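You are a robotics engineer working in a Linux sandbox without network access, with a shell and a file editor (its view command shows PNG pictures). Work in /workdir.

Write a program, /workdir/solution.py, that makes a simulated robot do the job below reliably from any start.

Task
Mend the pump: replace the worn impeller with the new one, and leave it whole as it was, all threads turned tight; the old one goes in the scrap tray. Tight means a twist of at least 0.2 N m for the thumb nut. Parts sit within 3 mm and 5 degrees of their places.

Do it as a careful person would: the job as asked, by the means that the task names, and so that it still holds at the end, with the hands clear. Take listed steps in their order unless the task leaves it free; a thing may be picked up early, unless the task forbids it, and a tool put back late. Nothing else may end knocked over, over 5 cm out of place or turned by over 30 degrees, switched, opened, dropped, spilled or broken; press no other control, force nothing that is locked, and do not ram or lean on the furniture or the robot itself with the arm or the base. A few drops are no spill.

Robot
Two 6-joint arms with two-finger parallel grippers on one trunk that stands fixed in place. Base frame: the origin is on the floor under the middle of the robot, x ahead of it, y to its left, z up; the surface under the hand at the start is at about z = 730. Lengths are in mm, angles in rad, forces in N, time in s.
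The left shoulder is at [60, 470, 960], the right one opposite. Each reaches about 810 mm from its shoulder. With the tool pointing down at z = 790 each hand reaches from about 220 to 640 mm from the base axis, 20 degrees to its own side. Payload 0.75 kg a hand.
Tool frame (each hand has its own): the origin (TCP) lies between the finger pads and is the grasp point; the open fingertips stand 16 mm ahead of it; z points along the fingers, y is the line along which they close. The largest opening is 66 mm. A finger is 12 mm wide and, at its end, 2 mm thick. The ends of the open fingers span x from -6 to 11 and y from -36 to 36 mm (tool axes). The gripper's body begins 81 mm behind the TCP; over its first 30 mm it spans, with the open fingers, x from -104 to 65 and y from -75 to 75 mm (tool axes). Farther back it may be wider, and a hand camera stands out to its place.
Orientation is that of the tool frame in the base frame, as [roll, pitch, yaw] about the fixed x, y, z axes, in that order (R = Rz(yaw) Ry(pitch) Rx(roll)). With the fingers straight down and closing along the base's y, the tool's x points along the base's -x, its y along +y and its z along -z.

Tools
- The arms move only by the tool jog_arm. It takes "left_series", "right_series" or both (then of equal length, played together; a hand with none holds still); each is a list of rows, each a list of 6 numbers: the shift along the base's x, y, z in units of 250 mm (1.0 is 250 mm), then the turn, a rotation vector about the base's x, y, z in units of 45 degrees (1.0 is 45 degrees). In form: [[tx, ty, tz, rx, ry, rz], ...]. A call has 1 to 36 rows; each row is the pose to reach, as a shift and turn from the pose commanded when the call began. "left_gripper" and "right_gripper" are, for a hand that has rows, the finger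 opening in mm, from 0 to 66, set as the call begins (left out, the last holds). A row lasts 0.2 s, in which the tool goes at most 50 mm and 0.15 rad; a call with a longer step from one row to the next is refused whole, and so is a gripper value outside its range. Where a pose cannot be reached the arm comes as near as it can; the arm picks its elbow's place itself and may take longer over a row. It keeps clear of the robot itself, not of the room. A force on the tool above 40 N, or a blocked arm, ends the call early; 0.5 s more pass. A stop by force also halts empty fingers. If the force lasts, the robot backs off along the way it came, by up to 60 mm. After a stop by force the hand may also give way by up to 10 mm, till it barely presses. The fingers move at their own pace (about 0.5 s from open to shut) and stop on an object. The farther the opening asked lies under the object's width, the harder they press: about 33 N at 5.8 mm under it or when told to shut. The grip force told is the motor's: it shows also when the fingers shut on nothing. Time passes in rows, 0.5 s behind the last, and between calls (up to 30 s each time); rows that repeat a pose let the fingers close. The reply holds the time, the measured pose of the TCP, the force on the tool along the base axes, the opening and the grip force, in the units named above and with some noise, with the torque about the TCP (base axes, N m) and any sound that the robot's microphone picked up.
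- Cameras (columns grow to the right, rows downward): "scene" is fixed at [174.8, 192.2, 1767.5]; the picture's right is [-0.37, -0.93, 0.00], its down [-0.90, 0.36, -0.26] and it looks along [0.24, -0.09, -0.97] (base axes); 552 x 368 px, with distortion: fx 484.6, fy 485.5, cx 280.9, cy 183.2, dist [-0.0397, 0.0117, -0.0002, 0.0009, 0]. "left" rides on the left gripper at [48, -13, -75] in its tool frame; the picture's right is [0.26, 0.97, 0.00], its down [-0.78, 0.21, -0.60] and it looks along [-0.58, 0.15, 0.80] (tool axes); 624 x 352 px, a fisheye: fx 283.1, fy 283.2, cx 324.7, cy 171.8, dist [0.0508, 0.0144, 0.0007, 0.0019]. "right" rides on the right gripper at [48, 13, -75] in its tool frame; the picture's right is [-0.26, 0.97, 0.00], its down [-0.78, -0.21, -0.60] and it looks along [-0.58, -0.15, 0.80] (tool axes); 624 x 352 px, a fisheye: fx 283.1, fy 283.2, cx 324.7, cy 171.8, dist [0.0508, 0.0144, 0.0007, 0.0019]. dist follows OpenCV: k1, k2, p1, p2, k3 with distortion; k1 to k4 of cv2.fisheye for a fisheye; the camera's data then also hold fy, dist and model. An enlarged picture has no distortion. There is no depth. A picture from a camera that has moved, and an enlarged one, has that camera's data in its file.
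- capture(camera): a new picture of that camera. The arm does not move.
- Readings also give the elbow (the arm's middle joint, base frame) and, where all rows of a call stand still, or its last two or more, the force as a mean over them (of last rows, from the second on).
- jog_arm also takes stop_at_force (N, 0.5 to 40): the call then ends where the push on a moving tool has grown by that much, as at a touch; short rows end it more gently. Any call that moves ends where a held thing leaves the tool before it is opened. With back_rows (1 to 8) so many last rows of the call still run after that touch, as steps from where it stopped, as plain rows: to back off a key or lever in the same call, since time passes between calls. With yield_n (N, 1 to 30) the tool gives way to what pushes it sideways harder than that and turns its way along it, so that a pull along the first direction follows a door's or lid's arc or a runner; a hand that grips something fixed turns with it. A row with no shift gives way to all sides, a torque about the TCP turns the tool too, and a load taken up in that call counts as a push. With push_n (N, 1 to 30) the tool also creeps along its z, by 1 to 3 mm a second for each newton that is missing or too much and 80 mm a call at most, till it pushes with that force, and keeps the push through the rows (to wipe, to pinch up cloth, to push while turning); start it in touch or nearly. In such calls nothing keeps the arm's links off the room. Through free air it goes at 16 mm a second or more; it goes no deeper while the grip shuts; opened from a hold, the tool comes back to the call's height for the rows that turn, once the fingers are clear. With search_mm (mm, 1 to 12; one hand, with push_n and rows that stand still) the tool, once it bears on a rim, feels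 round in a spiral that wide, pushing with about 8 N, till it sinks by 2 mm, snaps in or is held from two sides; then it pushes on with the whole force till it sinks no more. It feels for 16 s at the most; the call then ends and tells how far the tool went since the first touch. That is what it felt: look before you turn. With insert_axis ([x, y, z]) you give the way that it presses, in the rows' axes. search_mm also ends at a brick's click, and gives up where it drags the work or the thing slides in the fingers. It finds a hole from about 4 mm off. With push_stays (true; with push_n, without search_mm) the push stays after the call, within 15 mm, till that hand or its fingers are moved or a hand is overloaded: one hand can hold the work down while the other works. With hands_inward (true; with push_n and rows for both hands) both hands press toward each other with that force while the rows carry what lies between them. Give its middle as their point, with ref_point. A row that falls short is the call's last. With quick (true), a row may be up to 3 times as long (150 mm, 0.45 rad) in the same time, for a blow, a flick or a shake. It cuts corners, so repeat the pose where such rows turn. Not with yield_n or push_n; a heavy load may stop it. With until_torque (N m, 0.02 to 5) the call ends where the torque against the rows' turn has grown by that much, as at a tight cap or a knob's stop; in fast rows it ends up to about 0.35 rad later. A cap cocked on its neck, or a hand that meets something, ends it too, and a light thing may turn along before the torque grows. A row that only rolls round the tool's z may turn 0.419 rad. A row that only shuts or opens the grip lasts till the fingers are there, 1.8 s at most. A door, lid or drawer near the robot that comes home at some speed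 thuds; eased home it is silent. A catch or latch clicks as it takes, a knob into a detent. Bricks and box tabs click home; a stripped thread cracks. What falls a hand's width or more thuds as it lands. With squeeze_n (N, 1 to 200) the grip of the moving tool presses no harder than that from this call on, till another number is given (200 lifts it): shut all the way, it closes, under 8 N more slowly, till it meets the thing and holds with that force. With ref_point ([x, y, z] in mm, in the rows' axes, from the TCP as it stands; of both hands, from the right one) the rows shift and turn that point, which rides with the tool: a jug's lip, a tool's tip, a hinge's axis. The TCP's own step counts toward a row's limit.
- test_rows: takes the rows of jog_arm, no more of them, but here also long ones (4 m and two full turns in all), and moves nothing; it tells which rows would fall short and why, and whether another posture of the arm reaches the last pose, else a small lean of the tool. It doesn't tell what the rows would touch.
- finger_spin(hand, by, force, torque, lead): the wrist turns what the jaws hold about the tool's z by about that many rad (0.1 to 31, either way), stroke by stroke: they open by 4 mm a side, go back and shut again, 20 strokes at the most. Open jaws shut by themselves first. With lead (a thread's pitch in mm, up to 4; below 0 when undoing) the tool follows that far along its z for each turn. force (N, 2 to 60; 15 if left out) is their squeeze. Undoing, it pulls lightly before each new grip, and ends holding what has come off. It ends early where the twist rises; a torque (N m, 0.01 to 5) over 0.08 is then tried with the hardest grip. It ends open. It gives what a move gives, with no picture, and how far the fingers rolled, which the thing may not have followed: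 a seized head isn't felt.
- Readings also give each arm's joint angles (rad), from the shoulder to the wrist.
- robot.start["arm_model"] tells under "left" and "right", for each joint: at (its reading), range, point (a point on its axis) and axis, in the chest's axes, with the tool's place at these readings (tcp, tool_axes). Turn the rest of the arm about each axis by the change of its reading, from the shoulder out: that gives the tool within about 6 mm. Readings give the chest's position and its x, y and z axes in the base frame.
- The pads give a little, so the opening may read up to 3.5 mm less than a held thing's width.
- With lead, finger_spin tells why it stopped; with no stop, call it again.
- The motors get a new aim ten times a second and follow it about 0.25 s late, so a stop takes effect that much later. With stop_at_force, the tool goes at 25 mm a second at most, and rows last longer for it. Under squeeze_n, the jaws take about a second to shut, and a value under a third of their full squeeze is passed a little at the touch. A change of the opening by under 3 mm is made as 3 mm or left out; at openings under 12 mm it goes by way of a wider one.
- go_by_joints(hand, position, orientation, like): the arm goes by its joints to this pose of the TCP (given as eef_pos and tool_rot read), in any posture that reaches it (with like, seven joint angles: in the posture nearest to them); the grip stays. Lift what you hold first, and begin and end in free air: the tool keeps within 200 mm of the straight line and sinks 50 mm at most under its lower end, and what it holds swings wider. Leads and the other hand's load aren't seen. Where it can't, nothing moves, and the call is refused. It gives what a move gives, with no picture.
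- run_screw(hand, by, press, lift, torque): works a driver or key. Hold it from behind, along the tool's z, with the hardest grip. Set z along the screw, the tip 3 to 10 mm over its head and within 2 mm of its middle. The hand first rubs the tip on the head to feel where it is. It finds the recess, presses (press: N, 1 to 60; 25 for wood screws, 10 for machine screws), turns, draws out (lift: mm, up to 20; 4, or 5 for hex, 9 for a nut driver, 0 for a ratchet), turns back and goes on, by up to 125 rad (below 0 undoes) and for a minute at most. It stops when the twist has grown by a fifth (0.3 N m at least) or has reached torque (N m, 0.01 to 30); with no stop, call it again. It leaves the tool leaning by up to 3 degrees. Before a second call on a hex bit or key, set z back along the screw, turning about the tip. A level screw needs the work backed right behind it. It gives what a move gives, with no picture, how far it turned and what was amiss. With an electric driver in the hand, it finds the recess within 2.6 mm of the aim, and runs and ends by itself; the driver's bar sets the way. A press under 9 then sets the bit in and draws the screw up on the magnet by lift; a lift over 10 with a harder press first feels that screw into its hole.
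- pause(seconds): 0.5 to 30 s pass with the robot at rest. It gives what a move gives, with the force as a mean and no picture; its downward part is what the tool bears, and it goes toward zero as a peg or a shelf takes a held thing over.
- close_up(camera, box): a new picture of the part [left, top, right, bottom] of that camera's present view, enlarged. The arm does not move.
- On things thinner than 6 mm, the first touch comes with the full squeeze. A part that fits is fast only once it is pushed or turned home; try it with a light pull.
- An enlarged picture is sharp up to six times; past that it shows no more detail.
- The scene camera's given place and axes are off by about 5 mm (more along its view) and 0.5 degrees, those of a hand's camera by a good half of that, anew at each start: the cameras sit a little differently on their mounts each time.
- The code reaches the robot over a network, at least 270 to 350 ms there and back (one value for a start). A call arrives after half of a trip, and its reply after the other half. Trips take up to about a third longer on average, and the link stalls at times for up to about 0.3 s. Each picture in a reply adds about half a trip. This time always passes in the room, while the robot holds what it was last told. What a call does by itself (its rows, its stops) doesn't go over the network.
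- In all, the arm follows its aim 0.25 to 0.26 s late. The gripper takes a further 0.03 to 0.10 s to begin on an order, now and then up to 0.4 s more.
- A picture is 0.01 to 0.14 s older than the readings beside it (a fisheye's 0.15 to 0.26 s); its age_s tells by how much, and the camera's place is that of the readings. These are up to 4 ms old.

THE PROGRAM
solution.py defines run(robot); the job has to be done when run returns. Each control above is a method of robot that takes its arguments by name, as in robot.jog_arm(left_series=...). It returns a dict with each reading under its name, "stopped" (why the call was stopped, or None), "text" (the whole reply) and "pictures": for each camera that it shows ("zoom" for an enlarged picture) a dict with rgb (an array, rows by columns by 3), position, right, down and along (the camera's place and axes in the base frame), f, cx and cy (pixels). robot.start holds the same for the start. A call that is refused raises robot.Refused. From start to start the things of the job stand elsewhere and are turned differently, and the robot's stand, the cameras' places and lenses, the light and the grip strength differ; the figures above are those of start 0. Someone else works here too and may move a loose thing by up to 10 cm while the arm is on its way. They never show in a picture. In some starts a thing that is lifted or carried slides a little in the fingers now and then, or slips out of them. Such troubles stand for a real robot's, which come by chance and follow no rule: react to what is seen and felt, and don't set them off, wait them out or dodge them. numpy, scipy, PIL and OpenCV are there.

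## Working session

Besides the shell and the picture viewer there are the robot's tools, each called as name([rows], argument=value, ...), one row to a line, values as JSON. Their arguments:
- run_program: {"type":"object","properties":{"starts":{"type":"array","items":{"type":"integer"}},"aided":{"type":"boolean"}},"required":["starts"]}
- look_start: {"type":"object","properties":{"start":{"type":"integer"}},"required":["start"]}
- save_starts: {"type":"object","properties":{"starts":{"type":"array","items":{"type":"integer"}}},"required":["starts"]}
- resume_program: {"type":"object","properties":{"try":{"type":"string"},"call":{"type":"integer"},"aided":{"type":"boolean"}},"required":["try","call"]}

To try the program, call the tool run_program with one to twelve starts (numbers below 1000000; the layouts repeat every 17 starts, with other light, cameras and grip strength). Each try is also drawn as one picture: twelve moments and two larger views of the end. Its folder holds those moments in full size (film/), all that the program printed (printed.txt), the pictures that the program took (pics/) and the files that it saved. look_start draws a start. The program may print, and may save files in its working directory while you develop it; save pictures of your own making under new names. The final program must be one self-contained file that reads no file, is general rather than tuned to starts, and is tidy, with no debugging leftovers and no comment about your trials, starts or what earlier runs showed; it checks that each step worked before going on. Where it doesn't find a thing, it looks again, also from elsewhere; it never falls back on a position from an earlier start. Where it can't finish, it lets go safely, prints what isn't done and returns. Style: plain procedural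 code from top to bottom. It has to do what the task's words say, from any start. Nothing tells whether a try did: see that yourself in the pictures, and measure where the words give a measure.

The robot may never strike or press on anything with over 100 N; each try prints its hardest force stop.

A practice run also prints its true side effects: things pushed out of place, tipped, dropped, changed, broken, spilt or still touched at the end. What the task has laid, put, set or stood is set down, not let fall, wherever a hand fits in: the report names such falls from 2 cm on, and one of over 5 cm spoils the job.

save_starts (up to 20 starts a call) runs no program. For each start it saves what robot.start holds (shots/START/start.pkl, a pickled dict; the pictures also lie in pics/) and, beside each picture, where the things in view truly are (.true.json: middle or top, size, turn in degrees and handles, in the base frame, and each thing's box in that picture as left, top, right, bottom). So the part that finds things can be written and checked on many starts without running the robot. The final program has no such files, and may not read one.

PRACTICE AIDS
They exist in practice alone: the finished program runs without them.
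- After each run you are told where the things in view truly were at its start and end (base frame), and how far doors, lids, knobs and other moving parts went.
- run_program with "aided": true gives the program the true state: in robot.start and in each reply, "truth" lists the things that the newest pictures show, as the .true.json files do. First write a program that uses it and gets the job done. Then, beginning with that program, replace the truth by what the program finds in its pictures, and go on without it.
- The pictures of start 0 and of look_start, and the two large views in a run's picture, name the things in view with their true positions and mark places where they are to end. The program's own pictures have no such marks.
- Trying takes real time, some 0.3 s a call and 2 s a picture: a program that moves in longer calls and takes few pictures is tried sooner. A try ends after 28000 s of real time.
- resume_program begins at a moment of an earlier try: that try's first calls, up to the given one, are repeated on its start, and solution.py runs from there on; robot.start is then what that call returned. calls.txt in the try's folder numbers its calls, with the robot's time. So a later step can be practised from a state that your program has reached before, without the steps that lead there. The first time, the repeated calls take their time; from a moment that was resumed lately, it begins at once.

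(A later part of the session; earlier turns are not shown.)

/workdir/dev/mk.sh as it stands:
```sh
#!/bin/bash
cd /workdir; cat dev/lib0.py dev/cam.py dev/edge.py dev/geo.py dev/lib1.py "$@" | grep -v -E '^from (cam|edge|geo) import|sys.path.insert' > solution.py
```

```bash
cd /workdir && cat src/p7*.py
```

```text
# ---------------------------------------------------------------- taking and putting

PINCH_AHEAD = 11.0
HOVER = 42.0
HAND_BODY = [box((-104, 65), (-75, 75), (-300, -81)), box((25, 78), (-38, 38), (-300, -62))]
HANDOVER = (-130, -100)
ENOUGH_ROOM = 5.0
MOST_LEAN = 0.66


def pinch_pose(point, heading, lean):
    """The tool's pose at which the ends of the fingers are on either side of the point."""
    return hand_pose(point, heading, lean) @ make_pose(-PINCH_AHEAD * UP)


def lean_for(arm, pose, heavy=False):
    """The lean with which the hand works easily on a part at the pose."""
    hand = hand_pose(pose[:3, 3] + 38 * UP, 0)
    return max(needed_lean(arm, hand, EASY_REACH), heavy * min(needed_lean(arm, hand, EASY_LADEN_REACH), 0.45))


def better_arm(bench, thing):
    return min((bench.left, bench.right), key=lambda arm: lean_for(arm, thing.pose))


def obstacles(bench, part):
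    """Points on all the other things, and on the slope of the leaflet that stands behind the board."""
    leaflet = [(165 + 0.35 * z, y, z) for y in range(-260, 261, 40) for z in range(0, 261, 20)]
    return np.vstack([carried(bench.pump.pose, leaflet), *map(top_points, others(bench, part))])


def clearance(pose, part, points):
    """How far the hand at this pose, opened for the part, stays from the points."""
    local = carried(inverse(pose), points)
    return min((local @ solid.planes[:, :3].T + solid.planes[:, 3]).max(1).min()
               for solid in HAND_BODY + make_fingers(part.width + 14).solids)


def best_turn(arm, part, pose):
    """The hand's best heading, counted from outward. Gripped in line with its ears, a part cannot swing on them."""
    return has_ears(part) * wrapped(2 * (heading_of(pose) - bearing(arm, pose[:3, 3]))) / 2


def grip_pose(arm, bench, part, pose, lean):
    """How to hold the part when it has this pose: square to it, within reach and with room for the hand."""
    point = carried(pose, (part.pinch + 6 * abs(lean)) * UP)
    outward, wish = bearing(arm, point), best_turn(arm, part, pose)
    if part.seated:
        return pinch_pose(point, outward + wish, lean)
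    points, reach = obstacles(bench, part), EASY_LADEN_REACH if part.heavy else EASY_REACH

    def merit(turn):
        grip = pinch_pose(point, outward + turn, lean)
        return (min(clearance(grip, part, points), 15) - 3 * abs(turn - wish)
                - 200 * needed_lean(arm, grip, reach + 3) - 100 * abs(grip[:3, 1] @ pose[:3, 2]))

    return pinch_pose(point, outward + max([wish, *np.arange(-2.2, 2.21, 0.2)], key=merit), lean)


def room_to_grip(arm, bench, part, lean):
    """The room that the hand has when it grips the part with this lean, as far as it matters."""
    if part.seated:
        return ENOUGH_ROOM
    return min(clearance(grip_pose(arm, bench, part, part.pose, lean), part, obstacles(bench, part)), ENOUGH_ROOM)


def turning_pose(arm, point, lean):
    """A pose of the hand that leans sideways, as the wrist swings most easily."""
    return pinch_pose(point, bearing(arm, point) + np.pi / 2, lean)


def turning_grip(arm, bench, part):
    """A grip of an overturned part from which the hand can swing it up as far as room and reach allow."""
    point, points = middle_of(part) + 2 * UP, obstacles(bench, part)

    def merit(choice):
        grip = pinch_pose(point, bearing(arm, point) + choice[0], choice[1])
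        axis = part.pose[:3, 2] @ grip[:3, :3]
        return (min(clearance(grip, part, points), 10) - 100 * max(abs(axis[1]), 0.1) - abs(choice[0] - np.pi / 2)
                - 6 * max(np.arccos(-axis[2]), MOST_LEAN) - 200 * needed_lean(arm, grip, EASY_REACH))

    turn, lean = max(((turn, lean) for turn in np.arange(-1.5, 2.11, 0.1) for lean in (0, MOST_LEAN, -MOST_LEAN)
                      if turn > 1 or not lean), key=merit)
    return pinch_pose(point, bearing(arm, point) + turn, lean)


def is_apart(pose, other, distance):
    """Whether two poses differ by more than the distance, with a turn counted as the way of a fingertip."""
    return length(difference(pose, other) * [1, 1, 1, 20, 20, 20]) > distance


def travel(arm, bench, goal, opening=None):
    """Moves up, over and down to the goal, high enough to clear the pump where the way leads near it."""
    here = tool_pose(arm)
    line = np.linspace(here[:2, 3], goal[:2, 3], 20)
    if is_apart(raised(here, goal[2, 3] - here[2, 3]), goal, 12):
        height = max(here[2, 3], goal[2, 3], BOARD_TOP + 72)
        if length(line - bench.pump.pose[:2, 3]).min() < 215:
            height = max(height, TRAVEL_HEIGHT)
        if height > here[2, 3] + 8:
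            move(arm, raised(here, height - here[2, 3]), 25)
        if height > goal[2, 3] + 8:
            move(arm, raised(goal, height - goal[2, 3]), opening=opening)
    move(arm, goal, opening=opening)


def confirm(arm, bench, thing):
    if not sight(arm, bench, thing):
        bench.missing = thing
        raise RuntimeError("the %s is not where it was" % thing.name)


def approach(arm, bench, thing, goal_of, height):
    """Brings the hand to height over a goal that goes with the thing, and gives that goal as seen from there."""
    for _ in range(4):
        goal = goal_of()
        travel(arm, bench, raised(goal, height), None if arm.held else 66)
        confirm(arm, bench, thing)
        goal, before = goal_of(), goal
        if not is_apart(goal, before, 8):
            return goal
    raise RuntimeError("the %s could not be approached" % thing.name)


def check_grasp(arm, bench):
    """Measures how the held part lies between the fingers, where it may have slid."""
    part = arm.held
    view = look_closely(arm, part)
    result = best_fit(view, bench, part, [part.pose], IN_HAND)
    pinch = tool_pose(arm) @ make_pose(PINCH_AHEAD * UP)
    poses = [raised(part.pose, -drop) for drop in (0, 4, 8)]
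    poses += [nudged(pinch, np.r_[0, 0, 0, swing * pinch[:3, 1]]) @ inverse(pinch) @ part.pose
              for swing in (0.13, -0.13, 0.26, -0.26)]
    slid = best_fit(view, bench, part, poses, SLID, max(result.share - 0.03, 0.6))
    turned = tilt_of(inverse(result.pose) @ slid.pose) > 0.04
    if slid.share > result.share + (-0.03 if turned else 0.1):
        result = slid
    if is_found(part, result):
        arm.grasp, part.pose = inverse(tool_pose(arm)) @ result.pose, result.pose


def release(arm, opening):
    """Opens the fingers and draws them up clear of the part."""
    arm.held = None
    set_fingers(arm, opening)
    here = tool_pose(arm)
    move(arm, raised(here, 12), 6, free=False)
    move(arm, raised(here, HOVER), 20, 66)


def is_near_seat(bench, part):
    return length((part.pose - bench.pump.pose @ part.seat)[:3, 3]) < 8 and tilt_of(part.pose) < 0.06


def pick(arm, bench, part, destination):
    """Grips the part in a way that suits its destination too, and lifts it clear of what it is on."""
    def grip():
        if is_overturned(part):
            return turning_grip(arm, bench, part)
        lean = max(lean_for(arm, pose, part.heavy) for pose in (part.pose, destination))
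        if room_to_grip(arm, bench, part, lean) < ENOUGH_ROOM:
            lean = max((lean, 0.2, -0.2, 0.4, -0.4), key=lambda lean: room_to_grip(arm, bench, part, lean))
        return grip_pose(arm, bench, part, part.pose, lean)

    goal = approach(arm, bench, part, grip, HOVER)
    opening = min(part.width + 13, 66)
    move(arm, raised(goal, 16), 20, opening)
    move(arm, goal, 6)
    if tool_pose(arm)[2, 3] > goal[2, 3] + 7:
        raise RuntimeError("something is in the way of the hand")
    settle(arm, goal)
    set_fingers(arm, 0)
    if not holds(arm, part):
        release(arm, opening)
        raise RuntimeError("the fingers missed the %s" % part.name)
    here, on_seat, on_pump = tool_pose(arm), is_near_seat(bench, part), part.pose[2, 3] > BOARD_TOP + 50
    rise = 15 + on_pump * max(BOARD_TOP + part.entry - part.pose[2, 3], 0)
    arm.held, arm.grasp, part.seated = part, inverse(here) @ part.pose, False
    arm.grasp[1, 3] = 0
    move(arm, raised(here, rise), 5, free=False)
    if on_pump and (tool_pose(arm)[2, 3] < here[2, 3] + 4 or arm.force[2] < -10):
        move(arm, here, 5, free=False)
        part.seated = on_seat
        release(arm, opening)
        raise RuntimeError("the %s did not come off" % part.name)


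def set_down(arm, bench, position):
    """Lowers the held part till it rests at the position, lets it go and sees that it is there."""
    part = arm.held
    check_grasp(arm, bench)
    goal = putting_pose(arm, bench, position)
    move(arm, raised(goal, 27), 20)
    for height in (16, 7):
        move(arm, raised(goal, height), 4, free=False)
        if tool_pose(arm)[2, 3] > goal[2, 3] + height + 6.5:
            raise RuntimeError("something is in the way of the %s" % part.name)
    for depth in (2, 4, 6, 9, 12):
        move(arm, raised(goal, -depth), 4, free=False)
        if tool_pose(arm)[2, 3] > goal[2, 3] - depth + 1.5:
            break
    if not is_overturned(part):
        part.pose = upright([*part.pose[:2, 3], position[2]], heading_of(part.pose))
    release(arm, min(part.width + 13, 66))
    confirm(arm, bench, part)


def putting_pose(arm, bench, position):
    """The tool's pose at which the held part stands at the position, or comes as near to upright as it can."""
    part, lean = arm.held, np.arctan2(-arm.grasp[0, 2], -arm.grasp[2, 2])
    if has_ears(part):
        return squared_pose(arm, upright(position, heading_of(bench.pump.pose)))
    if is_small(part) and abs(lean) > 0.5:
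        return turning_pose(arm, position + part.width / 2 * UP, np.clip(lean, -MOST_LEAN, MOST_LEAN))
    hand = grip_pose(arm, bench, part, upright(position), lean)
    return upright(position, heading_of(hand @ arm.grasp)) @ inverse(arm.grasp)


def squared_pose(arm, pose):
    """The tool's pose at which the held part has this pose or its like, half a turn round, if that suits the wrist."""
    outward = circle(1, 1, bearing(arm, pose[:3, 3]))[0]
    return min((pose @ upright([0, 0, 0], turn) @ inverse(arm.grasp) for turn in (0, np.pi)),
               key=lambda tool: tool[:2, 0] @ outward)


def free_spot(bench, part, wish, arms):
    """A place on the board, near the wished one in the pump's frame, that is clear and in reach of the arms."""
    def has_room(spot):
        return all(clearance(turning_pose(arms[0], spot + 10 * UP, lean), part, points) > 10
                   for lean in (-MOST_LEAN, MOST_LEAN) if is_overturned(part))

    points = obstacles(bench, part)
    grid = np.mgrid[-175 + part.radius:min(136 - part.radius, 76):5, -310:311:5].reshape(2, -1).T
    spots = np.c_[carried(bench.pump.pose, grid @ np.eye(2, 3))[:, :2], np.full(len(grid), BOARD_TOP)]
    foot = top_points(altered(part, pose=upright([0, 0, 0], heading_of(bench.pump.pose))))
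    foot = foot[ConvexHull(foot[:, :2]).vertices, :2]
    room = cKDTree(points[:, :2]).query(spots[:, None, :2] + foot)[0].min(1)
    cost = length(grid - wish) + 20 * (np.maximum(30 - room, 0) + np.maximum(145 - length(grid * [1, 0.81]), 0))
    for other in others(bench, part):
        cost += 1000 * (length(spots - other.pose[:3, 3]) < other.radius)
    for arm in arms:
        cost += 10 * np.maximum(length((spots - arm.points[1] - arm.shift)[:, :2]) - EASY_REACH + 15, 0)
    return next(filter(has_room, spots[cost.argsort()]), spots[cost.argmin()])


def park(arm, bench, part, wish, arms):
    """Takes the part and stands it on a free place of the board that these arms reach."""
    take_over(bench, arm)
    position = free_spot(bench, part, wish, arms)
    if not arm.held:
        pick(arm, bench, part, upright(position))
    travel(arm, bench, raised(putting_pose(arm, bench, position), 30))
    set_down(arm, bench, position)


def make_handy(arm, bench, part):
    """Sees that the part stands upright where this arm, with an empty hand, takes it easily."""
    def move_it(helper):
        wish = HANDOVER if helper is not arm else carried(inverse(bench.pump.pose), part.pose[:3, 3])[:2]
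        park(helper, bench, part, wish, [helper, arm])

    if bench.arm.held:
        move_it(bench.arm)
    elif (lean_for(arm, part.pose) > 0.05 or tilt_of(part.pose) > 0.06
          or room_to_grip(arm, bench, part, 0) < ENOUGH_ROOM):
        move_it(bench.left if part.seated else better_arm(bench, part))
    for _ in range(4):
        if is_overturned(part):
            move_it(arm)
    if is_overturned(part):
        raise RuntimeError("the %s does not stand up" % part.name)
    take_over(bench, arm)


# ---------------------------------------------------------------- fitting parts

def seating_pose(arm, bench):
    """The tool's pose at which the held part is on its seat."""
    part = arm.held
    seat = bench.pump.pose @ part.seat
    if has_ears(part):
        return squared_pose(arm, seat)
    hand = hand_pose(seat[:3, 3], bearing(arm, seat[:3, 3]), np.arcsin(-arm.grasp[0, 2]))
    return upright(seat[:3, 3], heading_of(hand @ arm.grasp)) @ inverse(arm.grasp)


def feel_for_hole(arm, goal, radius):
    """Slides the held part, which bears on a rim, once round the goal and back to it, twisting it to and fro."""
    twists = 0.005 * radius * has_ears(arm.held) * np.sin(1.1 * np.arange(12))
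    changes = np.c_[circle(radius, 12, 4 * radius), np.zeros((12, 3)), twists]
    follow(arm, [joints_for(arm, nudged(goal, change), arm.joints) for change in [*changes, changes[0], np.zeros(6)]])


def work_down(arm, goal, slack, widest):
    """Lowers the held part to the goal; while it stays more than slack above that, feels round ever wider."""
    move(arm, goal, 2, free=False)
    radius = 1.0
    while tool_pose(arm)[2, 3] > goal[2, 3] + slack:
        if radius > widest:
            raise RuntimeError("the %s did not go on" % arm.held.name)
        feel_for_hole(arm, goal, radius)
        radius += 0.5


def insert(arm, bench):
    """Lowers the held part over its shaft or studs down to its seat."""
    part = arm.held
    depth = part.entry - part.seat[2, 3]
    approach(arm, bench, bench.pump, lambda: seating_pose(arm, bench), depth + 14)
    check_grasp(arm, bench)
    goal = seating_pose(arm, bench)
    move(arm, raised(goal, depth + 3), 3)
    settle(arm, raised(goal, depth + 3), 0.35)
    work_down(arm, raised(goal, depth - 5), 2.5, 4)
    goal = nudged(goal, difference(tool_pose(arm), goal) * [1, 1, 0, 0, 0, 1])
    for height in (*np.arange(depth - 14, 2, -10), -2.5):
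        work_down(arm, raised(goal, height), 5.3, 1)
    return goal


def press_home(arm, goal):
    """Pushes the held part harder and harder till it is heard to snap in."""
    for depth in range(4, 19, 2):
        if "snap" not in arm.heard:
            move(arm, raised(goal, -depth), 2, free=False)
    move(arm, goal, 3, free=False)
    if "snap" not in arm.heard:
        raise RuntimeError("the %s did not snap in" % arm.held.name)


def is_on_seat(arm, bench, part):
    """Looks whether the part is where it belongs on the pump."""
    confirm(arm, bench, part)
    result = best_fit(look_closely(arm, part), bench, part, [part.pose], (0.7, 0.7, 4, 0.02, 0.02, 0.02))
    return is_found(part, result) and length((result.pose - part.pose)[:3, 3]) < 2.5


# ---------------------------------------------------------------- thumb nuts

NUT_OPEN, NUT_LIGHT = 32, 22
SNUG_TWIST, TIGHT_TWIST = 0.08, 0.31
LONG_STROKE, SHORT_STROKE = 2.85, 0.8


def reach_nut(arm, bench, nut):
    """Puts the open fingers round the nut. Gives the pose at which they cover its rim when it is down."""
    def grip():
        point = carried(bench.pump.pose, [*nut.seat[:2, 3], NUT_TIGHT + 11.5])
        return pinch_pose(point, bearing(arm, point), lean_for(arm, make_pose(point - 16 * UP)))

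    goal = approach(arm, bench, nut, grip, HOVER)
    move(arm, raised(goal, 22), 20, NUT_OPEN)
    centre(arm, raised(goal, 0.6 * (nut.seat[2, 3] - NUT_TIGHT)))
    return goal


def centre(arm, goal):
    """Brings the hand exactly to the goal, and leaves it with an aim at which it stays while the wrist rolls."""
    move(arm, goal, 6)
    settle(arm, goal)
    arm.trim[2:] = 0
    anchor(arm)


def strokes_for(goal, turns):
    """Strokes that make so many turns. A leant hand makes short ones, or its lower finger would catch on the bar."""
    stroke = LONG_STROKE if goal[2, 2] < -np.cos(0.09) else SHORT_STROKE
    return [stroke] * int(np.ceil(turns * np.pi / stroke))


def wind_up(arm, goal, start, turns):
    """Rolls the open fingers to a stroke's start, and keeps them at the rim of a nut that is so many turns up."""
    roll(arm, start, NUT_OPEN)
    here, wanted = tool_pose(arm), goal[:3, 3] + 0.6 * np.clip(turns, 0, NUT_FREE - NUT_TIGHT) * UP
    if length(here[:3, 3] - wanted) > 3.5:
        centre(arm, make_pose(wanted, here[:3, :3]))


def leave_nut(arm, bench, nut, goal, height):
    """Takes the fingers off the nut, whose foot is now at this height."""
    nut.seat[2, 3] = height
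    put_pump(bench, bench.pump.pose)
    roll(arm, joints_for(arm, goal)[5], NUT_OPEN)
    move(arm, raised(goal, 22), 8, free=False)
    move(arm, raised(goal, HOVER), 20, 66)


def undo(arm, bench, nut):
    """Turns the nut back to the end of its thread, or two turns more. Short last strokes do not lever it off."""
    goal, turns = reach_nut(arm, bench, nut), nut.seat[2, 3] - NUT_TIGHT
    for stroke in ([SHORT_STROKE] * 3 if turns else strokes_for(goal, 5.4)) + [SHORT_STROKE] * 5:
        wind_up(arm, goal, -stroke, turns)
        roll(arm, stroke, NUT_LIGHT if turns else 0)
        turns += stroke / np.pi
    leave_nut(arm, bench, nut, goal, NUT_FREE)


def pull_tight(arm, goal):
    """Turns the snug nut on in small steps with the hardest grip. Tells whether the twist was reached."""
    wind_up(arm, goal, 0.5, 0)
    set_fingers(arm, 0)
    twists = [0.0]
    for _ in range(16):
        roll(arm, arm.aim[5] - (0.06 if twists[-1] < TIGHT_TWIST else 0.01))
        twists.append(arm.torque[2])
        if min(twists[-2:]) > TIGHT_TWIST or len(twists) > 4 and max(twists) < SNUG_TWIST:
            break
    return min(twists[-2:]) > TIGHT_TWIST


def tighten(arm, bench, nut):
    """Starts the nut on its thread with short strokes, runs it down with long ones, and pulls it tight."""
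    goal, turns = reach_nut(arm, bench, nut), NUT_FREE - NUT_TIGHT
    for _ in range(4):
        wind_up(arm, goal, SHORT_STROKE, turns)
        roll(arm, -SHORT_STROKE, NUT_LIGHT, 0.18)
    for stroke in strokes_for(goal, 10):
        wind_up(arm, goal, stroke, turns - 1)
        set_fingers(arm, NUT_LIGHT)
        if arm.squeeze < 2.5:
            break
        snug = roll(arm, -stroke, step=0.18, until_torque=SNUG_TWIST if turns < 2.5 else TIGHT_TWIST)
        if snug and pull_tight(arm, goal):
            leave_nut(arm, bench, nut, goal, NUT_TIGHT)
            return
        turns -= stroke / np.pi
    leave_nut(arm, bench, nut, goal, NUT_FREE)
    nut.seated = False
    raise RuntimeError("the %s did not take its thread" % nut.name)
```

```bash
cd /workdir && cat dev2/lg.sh dev2/mk.sh; cat dev2/drop.py; cat dev2/off.py; cat dev2/pic.py | head -50; ls runs/047_start140 | head -40
```

```text
#!/bin/bash
# lg.sh run from to [pattern-to-drop]
awk -F'[][ ]' -v a=$2 -v b=$3 '($2>=a&&$2<=b)' /workdir/runs/$1/dev.txt | grep -v -E "\] +(${4:-xxx}) " | sed -E 's/ +/ /g; s/ [0-9]+s\]/]/; s/\.0([,)])/\1/g' | cut -c1-${W:-170}
#!/bin/bash
cd /workdir; cat src/p*.py dev2/wrap.py "$@" > solution.py; python3 -c "import ast;ast.parse(open('/workdir/solution.py').read())"

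# ---- drop injector
RNG = np.random.default_rng()
DROP = Record(at=None, rows=0, step=-1, p=0.85)
_play = play
def play(arm, aims, opening=None):
    if arm.held and DROP.step != DEV.step:
        DROP.step, DROP.rows = DEV.step, 0
        DROP.at = None if RNG.random() > DROP.p else int(RNG.integers(3, 14) if RNG.random() < 0.25 else RNG.integers(10, 52))
    if arm.held and DROP.at is not None and is_small(arm.held) and DEV.step >= 8 and not getattr(arm.held, 'tumbled', 0):
        if tool_pose(arm)[2, 3] < 900: return _play(arm, aims, opening)
        part, DROP.at = arm.held, None; part.tumbled = 1
        here = tool_pose(arm)
        move(arm, turning_pose(arm, here[:3, 3], 0)); move(arm, turning_pose(arm, here[:3, 3] - 40 * UP, -RNG.uniform(1.1, 1.55)))
        say('DROP', part.name, 'row', 0, 'from', p6(inverse(DEV.bench.pump.pose) @ part.pose))
        arm.held = None; set_fingers(arm, 40); move(arm, here)
        arm.held = part; part.pose = tool_pose(arm) @ arm.grasp; arm.squeeze = 0
        raise RuntimeError("the %s slipped out of the fingers" % part.name)
    if not arm.held or DROP.at is None or DROP.rows + len(aims) < DROP.at:
        DROP.rows += len(aims)
        return _play(arm, aims, opening)
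    k, DROP.at = max(DROP.at - DROP.rows, 1), None
    _play(arm, aims[:k], opening)
    part = arm.held
    say('DROP', part.name, 'row', DROP.rows + k, 'from', p6(inverse(DEV.bench.pump.pose) @ part.pose))
    arm.held = None
    _play(arm, [aims[min(k + i, len(aims) - 1)] for i in (0, 1, 1)], arm.width + 5)
    if part.width < 60: send(arm, np.zeros((1, 6)), arm.aim, max(part.width + 3, arm.width))
    arm.held = part; part.pose = tool_pose(arm) @ arm.grasp
    arm.squeeze = 0
    raise RuntimeError("the %s slipped out of the fingers" % part.name)
_recover2 = recover
def recover(bench):
    if bench.arm.held and bench.arm.squeeze == 0: DEV.lost = bench.arm.held
    _recover2(bench)
    if getattr(DEV, 'lost', None):
        say('FOUND', DEV.lost.name, p6(DEV.lost.pose), 'tilt %.0f' % np.degrees(tilt_of(DEV.lost.pose)), tr(DEV.lost.name)); DEV.lost = None
run = dev_main(run)
# offline helpers: load pictures of a run as views
import glob,pickle,json,os,sys
exec(''.join(open(f).read() for f in sorted(glob.glob('/workdir/src/p*.py'))))
np.set_printoptions(precision=2,suppress=True,linewidth=170)
def load_run(run):
    L=pickle.load(open(run+'/log.pkl','rb'))
    files=sorted(glob.glob(run+'/pics/*.png'),key=lambda f:int(os.path.basename(f).split('_')[0]))
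    files=[f for f in files if not os.path.basename(f).startswith('000')]
    P=[l for l in L[1:] if l['r']['pictures']]
    assert len(P)==len(files),(len(P),len(files))
    out={}; w={}
    for l in L:
        for s in('left','right'):
            if s+'_grip_width' in l['r']: w[s]=l['r'][s+'_grip_width']
        l['w']=dict(w)
    for l,f in zip(P,files):
        p=dict(list(l['r']['pictures'].values())[0]); p['file']=f; p['w']=l['w']; p['n']=l['n']; p['camera']=l['kw']['camera']; p['truth']=l['r'].get('truth')
        out[int(os.path.basename(f).split('_')[0])]=p
    return out
def rgb(p):
    p=dict(p); p['rgb']=cv2.imread(p['file'])[:,:,::-1].copy(); return p
def arm_view(arm,p):
    p=rgb(p); arm.width=p['w'][arm.side]
    tool=make_pose(-arm.camera_shift)@given_pose(p)@inverse(arm.given_mount)
    arm.joints=joints_for(arm,tool)
    return hand_view(arm,p)
def rectify(view,centre,half,px=8,tick=5):
    s=np.arange(-half*px,half*px+1)/px
    g=np.stack([*np.meshgrid(-s,-s)[::-1],np.zeros((len(s),)*2)],-1)+centre
    im=np.clip(255*(np.clip(sample(view.image,project(view,g)),0,255)/255)**0.7,0,255).astype(np.uint8)[:,:,::-1].copy()
    for k in range(-(half//tick)*tick,half+1,tick):
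        c=int((k+half)*px); m=int(half*px)
        cv2.line(im,(c,m-4),(c,m+4),(0,0,255) if k%(2*tick)==0 else (255,0,0),1); cv2.line(im,(m-4,c),(m+4,c),(0,0,255) if k%(2*tick)==0 else (255,0,0),1)
    return im
def circ(view,centre,r0,dr=1.2):
    """fit a level circle at centre height: returns centre shift and radius"""
    c=np.array(centre,float); r=r0
    for it in range(3):
        d=np.c_[circle(1,120),np.zeros(120)]; o=np.arange(-dr,dr+1e-6,dr/30)
        pts=c+d[:,None]*(r+o)[None,:,None]
        uv=project(view,pts); pr=sample(view.image,uv); s=length(pr[:,2:]-pr[:,:-2]); k=s.argmax(1); e=o[1:-1][k]; w=np.minimum(s.max(1),np.percentile(s.max(1),60))*in_picture(view,uv[:,30])*(k>0)*(k<len(o)-3)
        w=w*np.isinf(cast(view.hiding,view.pose[:3,3],unit(pts[:,30]-view.pose[:3,3]))[0])
        A=np.c_[d[:,:2],np.ones(120)]; x=np.zeros(3)
        for sc in (1,.5,.25,.12,.12):
            ww=w/(1+((e-A@x)/sc)**2)**2; x=np.linalg.solve(A.T@(A*ww[:,None])+1e-6*np.eye(3),A.T@(ww*e))
        c[:2]+=x[:2]; r+=x[2]
    return np.r_[c[:2]-np.array(centre)[:2],r,np.mean((np.abs(e-A@x)<.15)&(w>0))]
def grid(ims,cols,out='/workdir/v.png'):
    H=max(i.shape[0] for i in ims); W=max(i.shape[1] for i in ims)
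    o=np.zeros((H*((len(ims)+cols-1)//cols),W*cols,3),np.uint8)
    for k,i in enumerate(ims): o[k//cols*H:k//cols*H+i.shape[0],k%cols*W:k%cols*W+i.shape[1]]=i
    cv2.imwrite(out,o)
class _R:
    start=pickle.load(open('/workdir/shots/0/start.pkl','rb'))
_runs={}
def records(run):
    if run not in _runs: _runs[run]=({p['n']:p for p in load_run(run).values()},pickle.load(open(run+'/fits.pkl','rb')))
    return _runs[run][1]
def rebuild(run,f):
    records(run); p=rgb(_runs[run][0][f['n']]); b=make_bench(_R)
    for t in [b.pump,b.tray,*b.parts]:
        t.pose,t.seated,seat=f['state'][t.name]
        if hasattr(t,'seat'): t.seat=seat
    b.ground=make_ground(b.pump.pose); hid=[]
    for T in f['fingers']:
        g=make_fingers(f['widths'][p['camera']=='right']); g.pose=T; hid.append(g)
    v=make_view(p,f['view'],hid); v.camera=p['camera']; v.file=p['file']
    t=assembly(b) if f['name']=='pump' else [t for t in [b.tray,*b.parts] if t.name==f['name']][0]
    return v,b,Record(**{**vars(t),'pose':f['pose']})
def overlay(view,thing,oth,k=None,crop=True,label=''):
    k=k or (2 if view.grain==1 else 1)
    im=cv2.resize((255*(np.clip(view.image,0,255)/255)**.75).astype(np.uint8),None,fx=k,fy=k,interpolation=cv2.INTER_CUBIC)
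    e=visible_edges(view,thing,oth)
    if len(e.points):
        uv=project(view,carried(thing.pose,e.points)); tg,w=match_edges(view,uv,e,2)
        for u,t,n,ww in zip(uv,tg,e.normals,w):
            good=ww>0 and abs((t-u)@n)<view.grain
            cv2.circle(im,tuple(np.round(((u+.5)*k-.5)*16).astype(int).tolist()),24,(0,255,0) if good else (255,0,0),-1,cv2.LINE_AA,4)
        if crop:
            lo=np.maximum(uv.min(0)*k-30,0).astype(int); hi=(uv.max(0)*k+30).astype(int); im=im[lo[1]:hi[1],lo[0]:hi[0]]
            s=460/max(im.shape[:2]); im=cv2.resize(im,None,fx=s,fy=s,interpolation=cv2.INTER_AREA if s<1 else cv2.INTER_CUBIC)
    im=im[:,:,::-1].copy(); cv2.putText(im,label,(3,14),cv2.FONT_HERSHEY_SIMPLEX,.45,(0,255,255),1); return im
def refit(run,f,draw=False,spread=None):
    v,b,t=rebuild(run,f); oth=[b.ground,*others(b,t)]
    r=best_fit(v,b,t,[t.pose],spread or f['spread'])
    r.moved=difference(r.pose,t.pose)*[1,1,1,57.3,57.3,57.3] if hasattr(r,'pose') else np.zeros(6)
    if draw: r.im=overlay(v,Record(**{**vars(t),'pose':getattr(r,'pose',t.pose)}),oth,label='%s #%d %.2f n%d'%(run[5:],f['k'],r.share,r.count))
    return r
exec(open('/workdir/dev2/off.py').read())
# pic.py run:n,n ... -> raw pictures by call number
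ims=[]
for a in sys.argv[1:]:
    run,ks=a.split(':'); run='runs/'+run; records(run); P=_runs[run][0]
    for k in ks.split(','):
        p=P[int(k)]; im=cv2.imread(p['file']); s=min(624/im.shape[1],368/im.shape[0]); im=cv2.resize(im,None,fx=s,fy=s,interpolation=cv2.INTER_AREA)
        cv2.putText(im,'%s %s'%(run[5:],k),(3,14),cv2.FONT_HERSHEY_SIMPLEX,.45,(0,255,255),1); ims.append(im)
grid(ims,2 if len(ims)<5 else 3)
calls.txt
dev.txt
film
film.png
fits.pkl
log.pkl
pics
printed.txt
solution.py
state_00.pkl
state_01.pkl
state_02.pkl
state_03.pkl
state_04.pkl
state_05.pkl
state_06.pkl
```

```bash
cd /workdir && W=230 dev2/lg.sh 047_start140 176 252 "move|settle|Trouble|anchor|fell" | head -90
```

```text
[176] TEXT heard: pop
[177] DROP hub cap row 11 from (-2.1 0.8 161.1 | h -0.2 tilt 0.4 -0.2)
[179] TROUBLE in park the hub cap slipped out of the fingers
[179] RECOVER
[180] fingers 32.0 F [ 0.6 -0.5 -0.4] T [ 0.08 0.12 -0.02] w 32.0 0
[180] SEARCH hub cap
[180] SPOT_FROM_HAND left hub cap
[183] fit 67 hub cap share 0.51 n 57 (422.3 125.9 841.3 | h 0.5 tilt -0.0 0) moved [-0.78 0.25 -0.75 -0.01 -0. -0. ] [(427, 131, 853, -89, 29)]
[183] fit 68 hub cap share 0.59 n 66 (422.2 126.3 842.6 | h 0.5 tilt -5.1 0.5) moved [-0.9 0.64 0.52 -0.52 -5.09 -0.02] [(427, 131, 853, -89, 29)]
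[183] fit 69 hub cap share 0.61 n 68 (421.1 128.5 844.0 | h 0.4 tilt 3.1 -17.3) moved [-1.94 1.37 1.69 3.26 3.19 0.3 ] [(427, 131, 853, -89, 29)]
[183] fit 70 hub cap share 0.56 n 60 (419.4 126.9 843.4 | h -2.2 tilt 19.0 -6.7) moved [-2.2 1.23 1.15 5.97 5.25 -3.44] [(427, 131, 853, -89, 29)]
[183] fit 71 hub cap share 0.56 n 63 (422.0 124.0 841.5 | h 0.4 tilt -0.5 12.2) moved [-1.09 -0.18 -0.74 2.08 -0.56 -0.06] [(427, 131, 853, -89, 29)]
[183] fit 72 hub cap share 0.57 n 63 (423.3 125.1 846.3 | h 0.6 tilt -16.2 6.7) moved [-1.3 -0.52 4. -6.71 -2.2 -0.75] [(427, 131, 853, -89, 29)]
[183] fit 73 hub cap share 0.56 n 59 (421.6 129.7 844.8 | h 0.6 tilt -2.0 -25.4) moved [-1.5 0.65 1.65 -8.04 -2.02 -0.53] [(427, 131, 853, -89, 29)]
[183] fit 74 hub cap share 0.52 n 54 (419.3 127.1 843.6 | h 3.9 tilt 18.8 -8.2) moved [ -0.82 -0.24 0.47 -7.27 -11.28 3.69] [(427, 131, 853, -89, 29)]
[183] fit 75 hub cap share 0.50 n 52 (418.6 123.9 843.1 | h 0.0 tilt 30.8 13.3) moved [-1.56 -0.11 -0.08 2.49 2.93 -1.59] [(427, 131, 853, -89, 29)]
[183] fit 76 hub cap share 0.47 n 47 (424.5 120.5 839.5 | h 0.2 tilt -7.1 28.1) moved [ 1.48 -1.76 -3.68 4.93 -7.15 1.94] [(427, 131, 853, -89, 29)]
[183] fit 77 hub cap share 0.89 n 80 (423.6 125.4 847.5 | h 0.5 tilt -24.3 14.2) moved [-2.41 1.46 4.33 2.35 4.38 -0.05] [(427, 131, 853, -89, 29)]
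[183] fit 78 hub cap share 0.61 n 67 (423.5 125.7 847.6 | h 0.7 tilt -25.7 3.8) moved [ -2.49 -1.69 4.44 -20.45 3.26 -4.73] [(427, 131, 853, -89, 29)]
[183] fit 79 hub cap share 0.81 n 58 (421.5 126.1 853.6 | h 179.6 tilt 4.7 -1.8) moved [-1.53 0.41 -0.5 -1.84 -4.74 0.03] [(427, 131, 853, -89, 29)]
[183] fit 80 hub cap share 0.54 n 36 (425.0 128.8 841.2 | h -176.5 tilt 4.0 -56.8) moved [ 1.91 -2.82 -6.85 6.34 -4.93 3.79] [(427, 131, 853, -89, 29)]
[183] fit 81 hub cap share 0.62 n 48 (419.3 129.6 847.4 | h -134.0 tilt 33.3 -44.7) moved [-0.25 -0.88 -0.71 10.74 7.96 0.64] [(427, 131, 853, -89, 29)]
[183] fit 82 hub cap share 0.66 n 46 (417.6 126.5 846.8 | h -73.5 tilt 52.9 -17.8) moved [ 0.22 -1. -1.29 3.37 12.6 -0.52] [(427, 131, 853, -89, 29)]
[183] fit 83 hub cap share 0.63 n 57 (415.7 123.7 849.3 | h 92.8 tilt 54.9 15.8) moved [-1.69 -0.15 1.18 -0.86 4.09 -1.91] [(427, 131, 853, -89, 29)]
[183] fit 84 hub cap share 0.54 n 44 (418.6 121.7 851.1 | h 143.1 tilt 33.1 46.7) moved [-0.96 0.88 2.98 -0.62 2.62 0.63] [(427, 131, 853, -89, 29)]
[183] fit 85 hub cap share 0.52 n 53 (423.9 117.7 844.0 | h -1.9 tilt -1.6 56.9) moved [ 0.79 -1.93 -4.08 6.67 -3.9 1.34] [(427, 131, 853, -89, 29)]
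[183] fit 86 hub cap share 0.55 n 56 (426.2 121.3 846.6 | h 2.6 tilt -32.8 47) moved [-0.41 0.52 -1.53 -1.22 3.01 -1.07] [(427, 131, 853, -89, 29)]
[183] fit 87 hub cap share 0.56 n 57 (427.0 124.6 849.1 | h -102.2 tilt -54.8 16.7) moved [-1.77 0.77 0.97 -0.23 -1.56 1.06] [(427, 131, 853, -89, 29)]
[183] fit 88 hub cap share 0.61 n 58 (429.0 125.2 844.2 | h 99.5 tilt -55.1 -15.7) moved [ 0.27 -2.36 -3.91 3.02 -1.51 -2.06] [(427, 131, 853, -89, 29)]
[183] fit 89 hub cap share 0.68 n 55 (426.8 128.0 845.6 | h 139.3 tilt -37.4 -43.4) moved [ 0.21 -2.49 -2.46 -0.39 -0.5 -4.7 ] [(427, 131, 853, -89, 29)]
[183] fit 90 hub cap share 0.69 n 43 (422.1 127.0 852.4 | h 179.7 tilt 2.0 -24.2) moved [-0.97 -1.23 -1.13 0.29 -2.08 0.17] [(427, 131, 853, -89, 29)]
[183] fit 91 hub cap share 1.00 n 48 (418.4 128.6 858.3 | h -37.2 tilt 24.1 -14.6) moved [-2.26 2.12 4.78 -7.25 -1.19 -1.39] [(427, 131, 853, -89, 29)]
[184] fit 92 pump share 0.74 n 326 (422.7 125.6 741.7 | h 0.2 tilt 0.0 -0) moved [-0.39 -0.04 -0.37 0. 0.01 -0.27] [(437, 130, 802, -90, 0)]
[184] FOUND hub cap (418.4 128.6 858.3 | h -37.2 tilt 24.1 -14.6) tilt 151 [(427, 131, 853, -89, 29)]
[184] TAKE_OFF hub cap
[184] PARK left hub cap
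[184] PICK left hub cap
[187] fit 93 hub cap share 1.00 n 59 (418.5 128.3 857.7 | h -37.6 tilt 24.3 -13) moved [ 0.15 -0.33 -0.56 1.61 -0.12 0.36] [(427, 131, 853, -89, 29)]
[190] fingers 0 F [ 1.6 -0.9 0.2] T [0.03 0.08 0.02] w 16.8 34
[194] SET_DOWN left
[194] CHECK_GRASP left
[195] fit 94 hub cap share 1.00 n 36 (258.8 424.5 782.0 | h 45.4 tilt 12.6 50.9) moved [-0.52 0.02 0.36 0.08 -0.01 0.14] [(269, 432, 780, -2, 66)]
[195] fit 95 hub cap share 1.00 n 36 (258.8 424.4 782.0 | h 44.3 tilt 12.1 51.4) moved [-0.52 -0. 0.34 1.08 0.12 0.61] [(269, 432, 780, -2, 66)]
[196] TEXT left hand out of reach, approached as far as the arm can: row 2 (row 2: the arm would meet the robot's body; short by 3.0 mm and 0.0 rad)
[197] TROUBLE in set_down the left arm fell short: out of reach
[197] RECOVER
[199] TAKE_OFF hub cap
[199] PARK left hub cap
[200] SET_DOWN left
[200] CHECK_GRASP left
[201] fit 96 hub cap share 1.00 n 34 (258.2 424.1 782.7 | h 45.0 tilt 12.6 51) moved [-0. 0.01 0.03 0.03 -0. 0.03] [(268, 432, 780, -2, 66)]
[201] fit 97 hub cap share 1.00 n 35 (258.2 424.2 782.6 | h 43.9 tilt 12.0 51.6) moved [ 0. 0.05 -0.01 1.07 0.16 0.66] [(268, 432, 780, -2, 66)]
[202] TEXT left hand out of reach, approached as far as the arm can: row 1 (row 1: the arm would meet the robot's body; short by 4.0 mm and 0.0 rad)
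[203] TROUBLE in set_down the left arm fell short: out of reach
[203] RECOVER
[205] TAKE_OFF hub cap
[205] PARK left hub cap
[206] SET_DOWN left
[206] CHECK_GRASP left
[207] fit 98 hub cap share 1.00 n 34 (257.2 425.3 782.0 | h 44.9 tilt 12.6 51) moved [ 0. 0.01 0.02 0.02 -0. 0.09] [(267, 433, 780, -2, 66)]
[207] fit 99 hub cap share 0.97 n 33 (257.2 425.3 782.0 | h 44.1 tilt 12.1 51.4) moved [0. 0.02 0.01 0.74 0.18 0.57] [(267, 433, 780, -2, 66)]
[210] TEXT left hand out of reach, approached as far as the arm can: row 1 (row 1: the arm would meet the robot's body; short by 7.0 mm and 0.0 rad)
[211] TROUBLE in set_down the left arm fell short: out of reach
[211] RECOVER
[213] TAKE_OFF hub cap
[213] PARK left hub cap
[214] SET_DOWN left
[214] CHECK_GRASP left
[215] fit 100 hub cap share 1.00 n 34 (257.4 425.1 781.9 | h 45.1 tilt 12.3 51.1) moved [-0. -0. 0.04 0. 0.01 0.18] [(267, 433, 779, -2, 66)]
[215] fit 101 hub cap share 0.97 n 32 (257.4 425.1 781.9 | h 44.5 tilt 12.0 51.4) moved [-0. -0.02 0.04 0.51 0.18 0.47] [(267, 433, 779, -2, 66)]
[215] fit 102 hub cap share 1.00 n 34 (257.4 425.1 781.8 | h 44.2 tilt 11.9 51.5) moved [0. 0. 4.02 0.8 0.19 0.6 ] [(267, 433, 779, -2, 66)]
[216] TEXT left hand out of reach, approached as far as the arm can: row 1 (row 1: the arm would meet the robot's body; short by 5.0 mm and 0.017 rad)
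[217] TROUBLE in set_down the left arm fell short: out of reach
[217] RECOVER
[219] TAKE_OFF hub cap
[219] PARK left hub cap
[220] SET_DOWN left
[220] CHECK_GRASP left
[221] fit 103 hub cap share 1.00 n 34 (258.0 425.9 782.1 | h 45.2 tilt 12.1 51.1) moved [0.02 0.03 0.01 0.02 0. 0.12] [(268, 434, 780, -2, 66)]
[221] fit 104 hub cap share 0.97 n 32 (258.0 425.8 782.1 | h 44.5 tilt 11.8 51.4) moved [0.02 0.02 0.01 0.58 0.15 0.44] [(268, 434, 780, -2, 66)]
[221] fit 105 hub cap share 1.00 n 33 (258.0 425.9 782.1 | h 44.6 tilt 11.9 51.4) moved [0.03 0.07 3.98 0.51 0.12 0.37] [(268, 434, 780, -2, 66)]
[222] TEXT left hand out of reach, approached as far as the arm can: row 1 (row 1: the arm would meet the robot's body; short by 3.0 mm and 0.0 rad)
[223] TROUBLE in set_down the left arm fell short: out of reach
[223] RECOVER
[225] TAKE_OFF hub cap
[225] PARK left hub cap
[226] SET_DOWN left
[226] CHECK_GRASP left
[227] fit 106 hub cap share 0.97 n 33 (257.6 425.6 782.8 | h 45.6 tilt 11.8 51.2) moved [0.01 0.08 0. 0.01 0. 0.12] [(267, 433, 781, -1, 66)]
[227] fit 107 hub cap share 0.97 n 34 (257.6 425.6 782.8 | h 44.7 tilt 11.2 51.6) moved [ 0.02 0.09 -0.02 0.8 0.25 0.68] [(267, 433, 781, -1, 66)]
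```

```bash
cd /workdir && cat dev2/slips.py; python3 dev2/slips.py 02 03 04 2>&1 | cut -c1-200 | head -70
```

```text
import pickle,glob,sys,numpy as np,os,re
for run in sorted(sum([glob.glob('/workdir/runs/%s*'%a) for a in sys.argv[1:]],[])):
    if not os.path.exists(run+'/log.pkl'): continue
    try: L=pickle.load(open(run+'/log.pkl','rb'))
    except Exception: continue
    txt=open(run+'/dev.txt').read() if os.path.exists(run+'/dev.txt') else ''
    for i,l in enumerate(L):
        s=l['r'].get('stopped') or ''
        if 'left the tool' in s:
            side='left' if 'left hand' in s else 'right'
            k=i-1
            while side+'_eef_pos' not in L[k]['r']: k-=1
            g=i-1
            while g>0 and not (L[g]['kw'].get(side+'_gripper')==0): g-=1
            m=re.search(r'\[(%d|%d) \d+s\] TROUBLE in (\w+) the (.*?) slipped'%(l['n'],l['n']+1),txt)
            name=m.group(3) if m else '?'
            after=None
            for q in L[i+1:]:
                t=[t for t in q['r'].get('truth') or [] if 'centre' in t and t['name'].endswith(name.split()[-1] if 'impeller' not in name else name)]
                if t and q['r']['pictures']: after=[(*map(int,x['centre']),x['tilt']) for x in t]; break
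            print(os.path.basename(run),name,m and m.group(2),'t since grip %.1f'%(l['r']['t']-L[g]['r']['t']),'grip',np.round(L[g]['r'][side+'_eef_pos']),'at',np.round(l['r'][side+'_eef_pos']),after)
021_start2 new impeller insert t since grip 4.1 grip [398.   2. 776.] at [396.   4. 863.] [(398, 7, 753, 0)]
022_start3 new impeller park t since grip 4.5 grip [ 623. -142.  773.] at [ 620. -143.  892.] [(633, -150, 750, 14)]
030_start3 ? None t since grip 85.7 grip [ 621. -140.  929.] at [456. -65. 925.] None
033_start100 cover pick t since grip 2.2 grip [481. 436. 769.] at [482. 435. 786.] [(481, 436, 754, 0)]
033_start105 left thumb nut pick t since grip 2.3 grip [479. 197. 878.] at [478. 198. 897.] [(478, 198, 865, 23), (409, 309, 750, 0)]
033_start105 ? None t since grip 28.3 grip [479. 197. 878.] at [489. 217. 872.] None
033_start108 cover park t since grip 10.1 grip [430. 131. 869.] at [485. 435. 827.] [(486, 434, 754, 0)]
033_start109 new impeller pick t since grip 2.3 grip [442. -60. 770.] at [444. -59. 789.] [(443, -60, 753, 0)]
036_start109 ? None t since grip 73.5 grip [479.  11. 882.] at [483.  24. 881.] None
038_start105 worn impeller park t since grip 8.1 grip [480. 131. 850.] at [359.  -3. 923.] [(358, 0, 753, 0)]
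041_start105 worn impeller pick t since grip 3.2 grip [480. 131. 848.] at [479. 132. 894.] [(480, 130, 831, 0)]
041_start105 left thumb nut insert t since grip 4.5 grip [477. 310. 764.] at [478. 311. 876.] [(472, 323, 752, 37), (480, 64, 858, 0)]
041_start122 left thumb nut insert t since grip 4.6 grip [479. 310. 765.] at [478. 311. 856.] [(477, 313, 750, 0), (480, 64, 858, 0)]
041_start129 cover set_down t since grip 17.5 grip [478.  85. 864.] at [528. 387. 787.] [(531, 385, 754, 0)]
043_start1010 right thumb nut park t since grip 5.2 grip [479.  14. 882.] at [477.  17. 908.] [(483, 144, 858, 0), (484, 12, 864, 0)]
043_start1010 left thumb nut insert t since grip 4.8 grip [483. 258. 765.] at [484. 258. 906.] [(477, 252, 750, 0), (482, 12, 858, 0)]
045_start1010 cover pick t since grip 3.3 grip [477.  79. 870.] at [477.  79. 907.] [(479, 80, 852, 0)]
047_start145 cover park t since grip 7.2 grip [383.  82. 867.] at [412. 262. 924.] [(550, 199, 742, 180)]
047_start146 cover pick t since grip 3.1 grip [479.  84. 865.] at [479.  83. 904.] [(479, 80, 852, 0)]
047_start146 worn impeller park t since grip 7.9 grip [479.  85. 849.] at [370.  -4. 924.] [(393, 13, 758, 7)]
047_start147 right thumb nut park t since grip 8.8 grip [429.  64. 878.] at [368. 285. 926.] [(429, 196, 858, 0), (389, 311, 750, 180)]
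```

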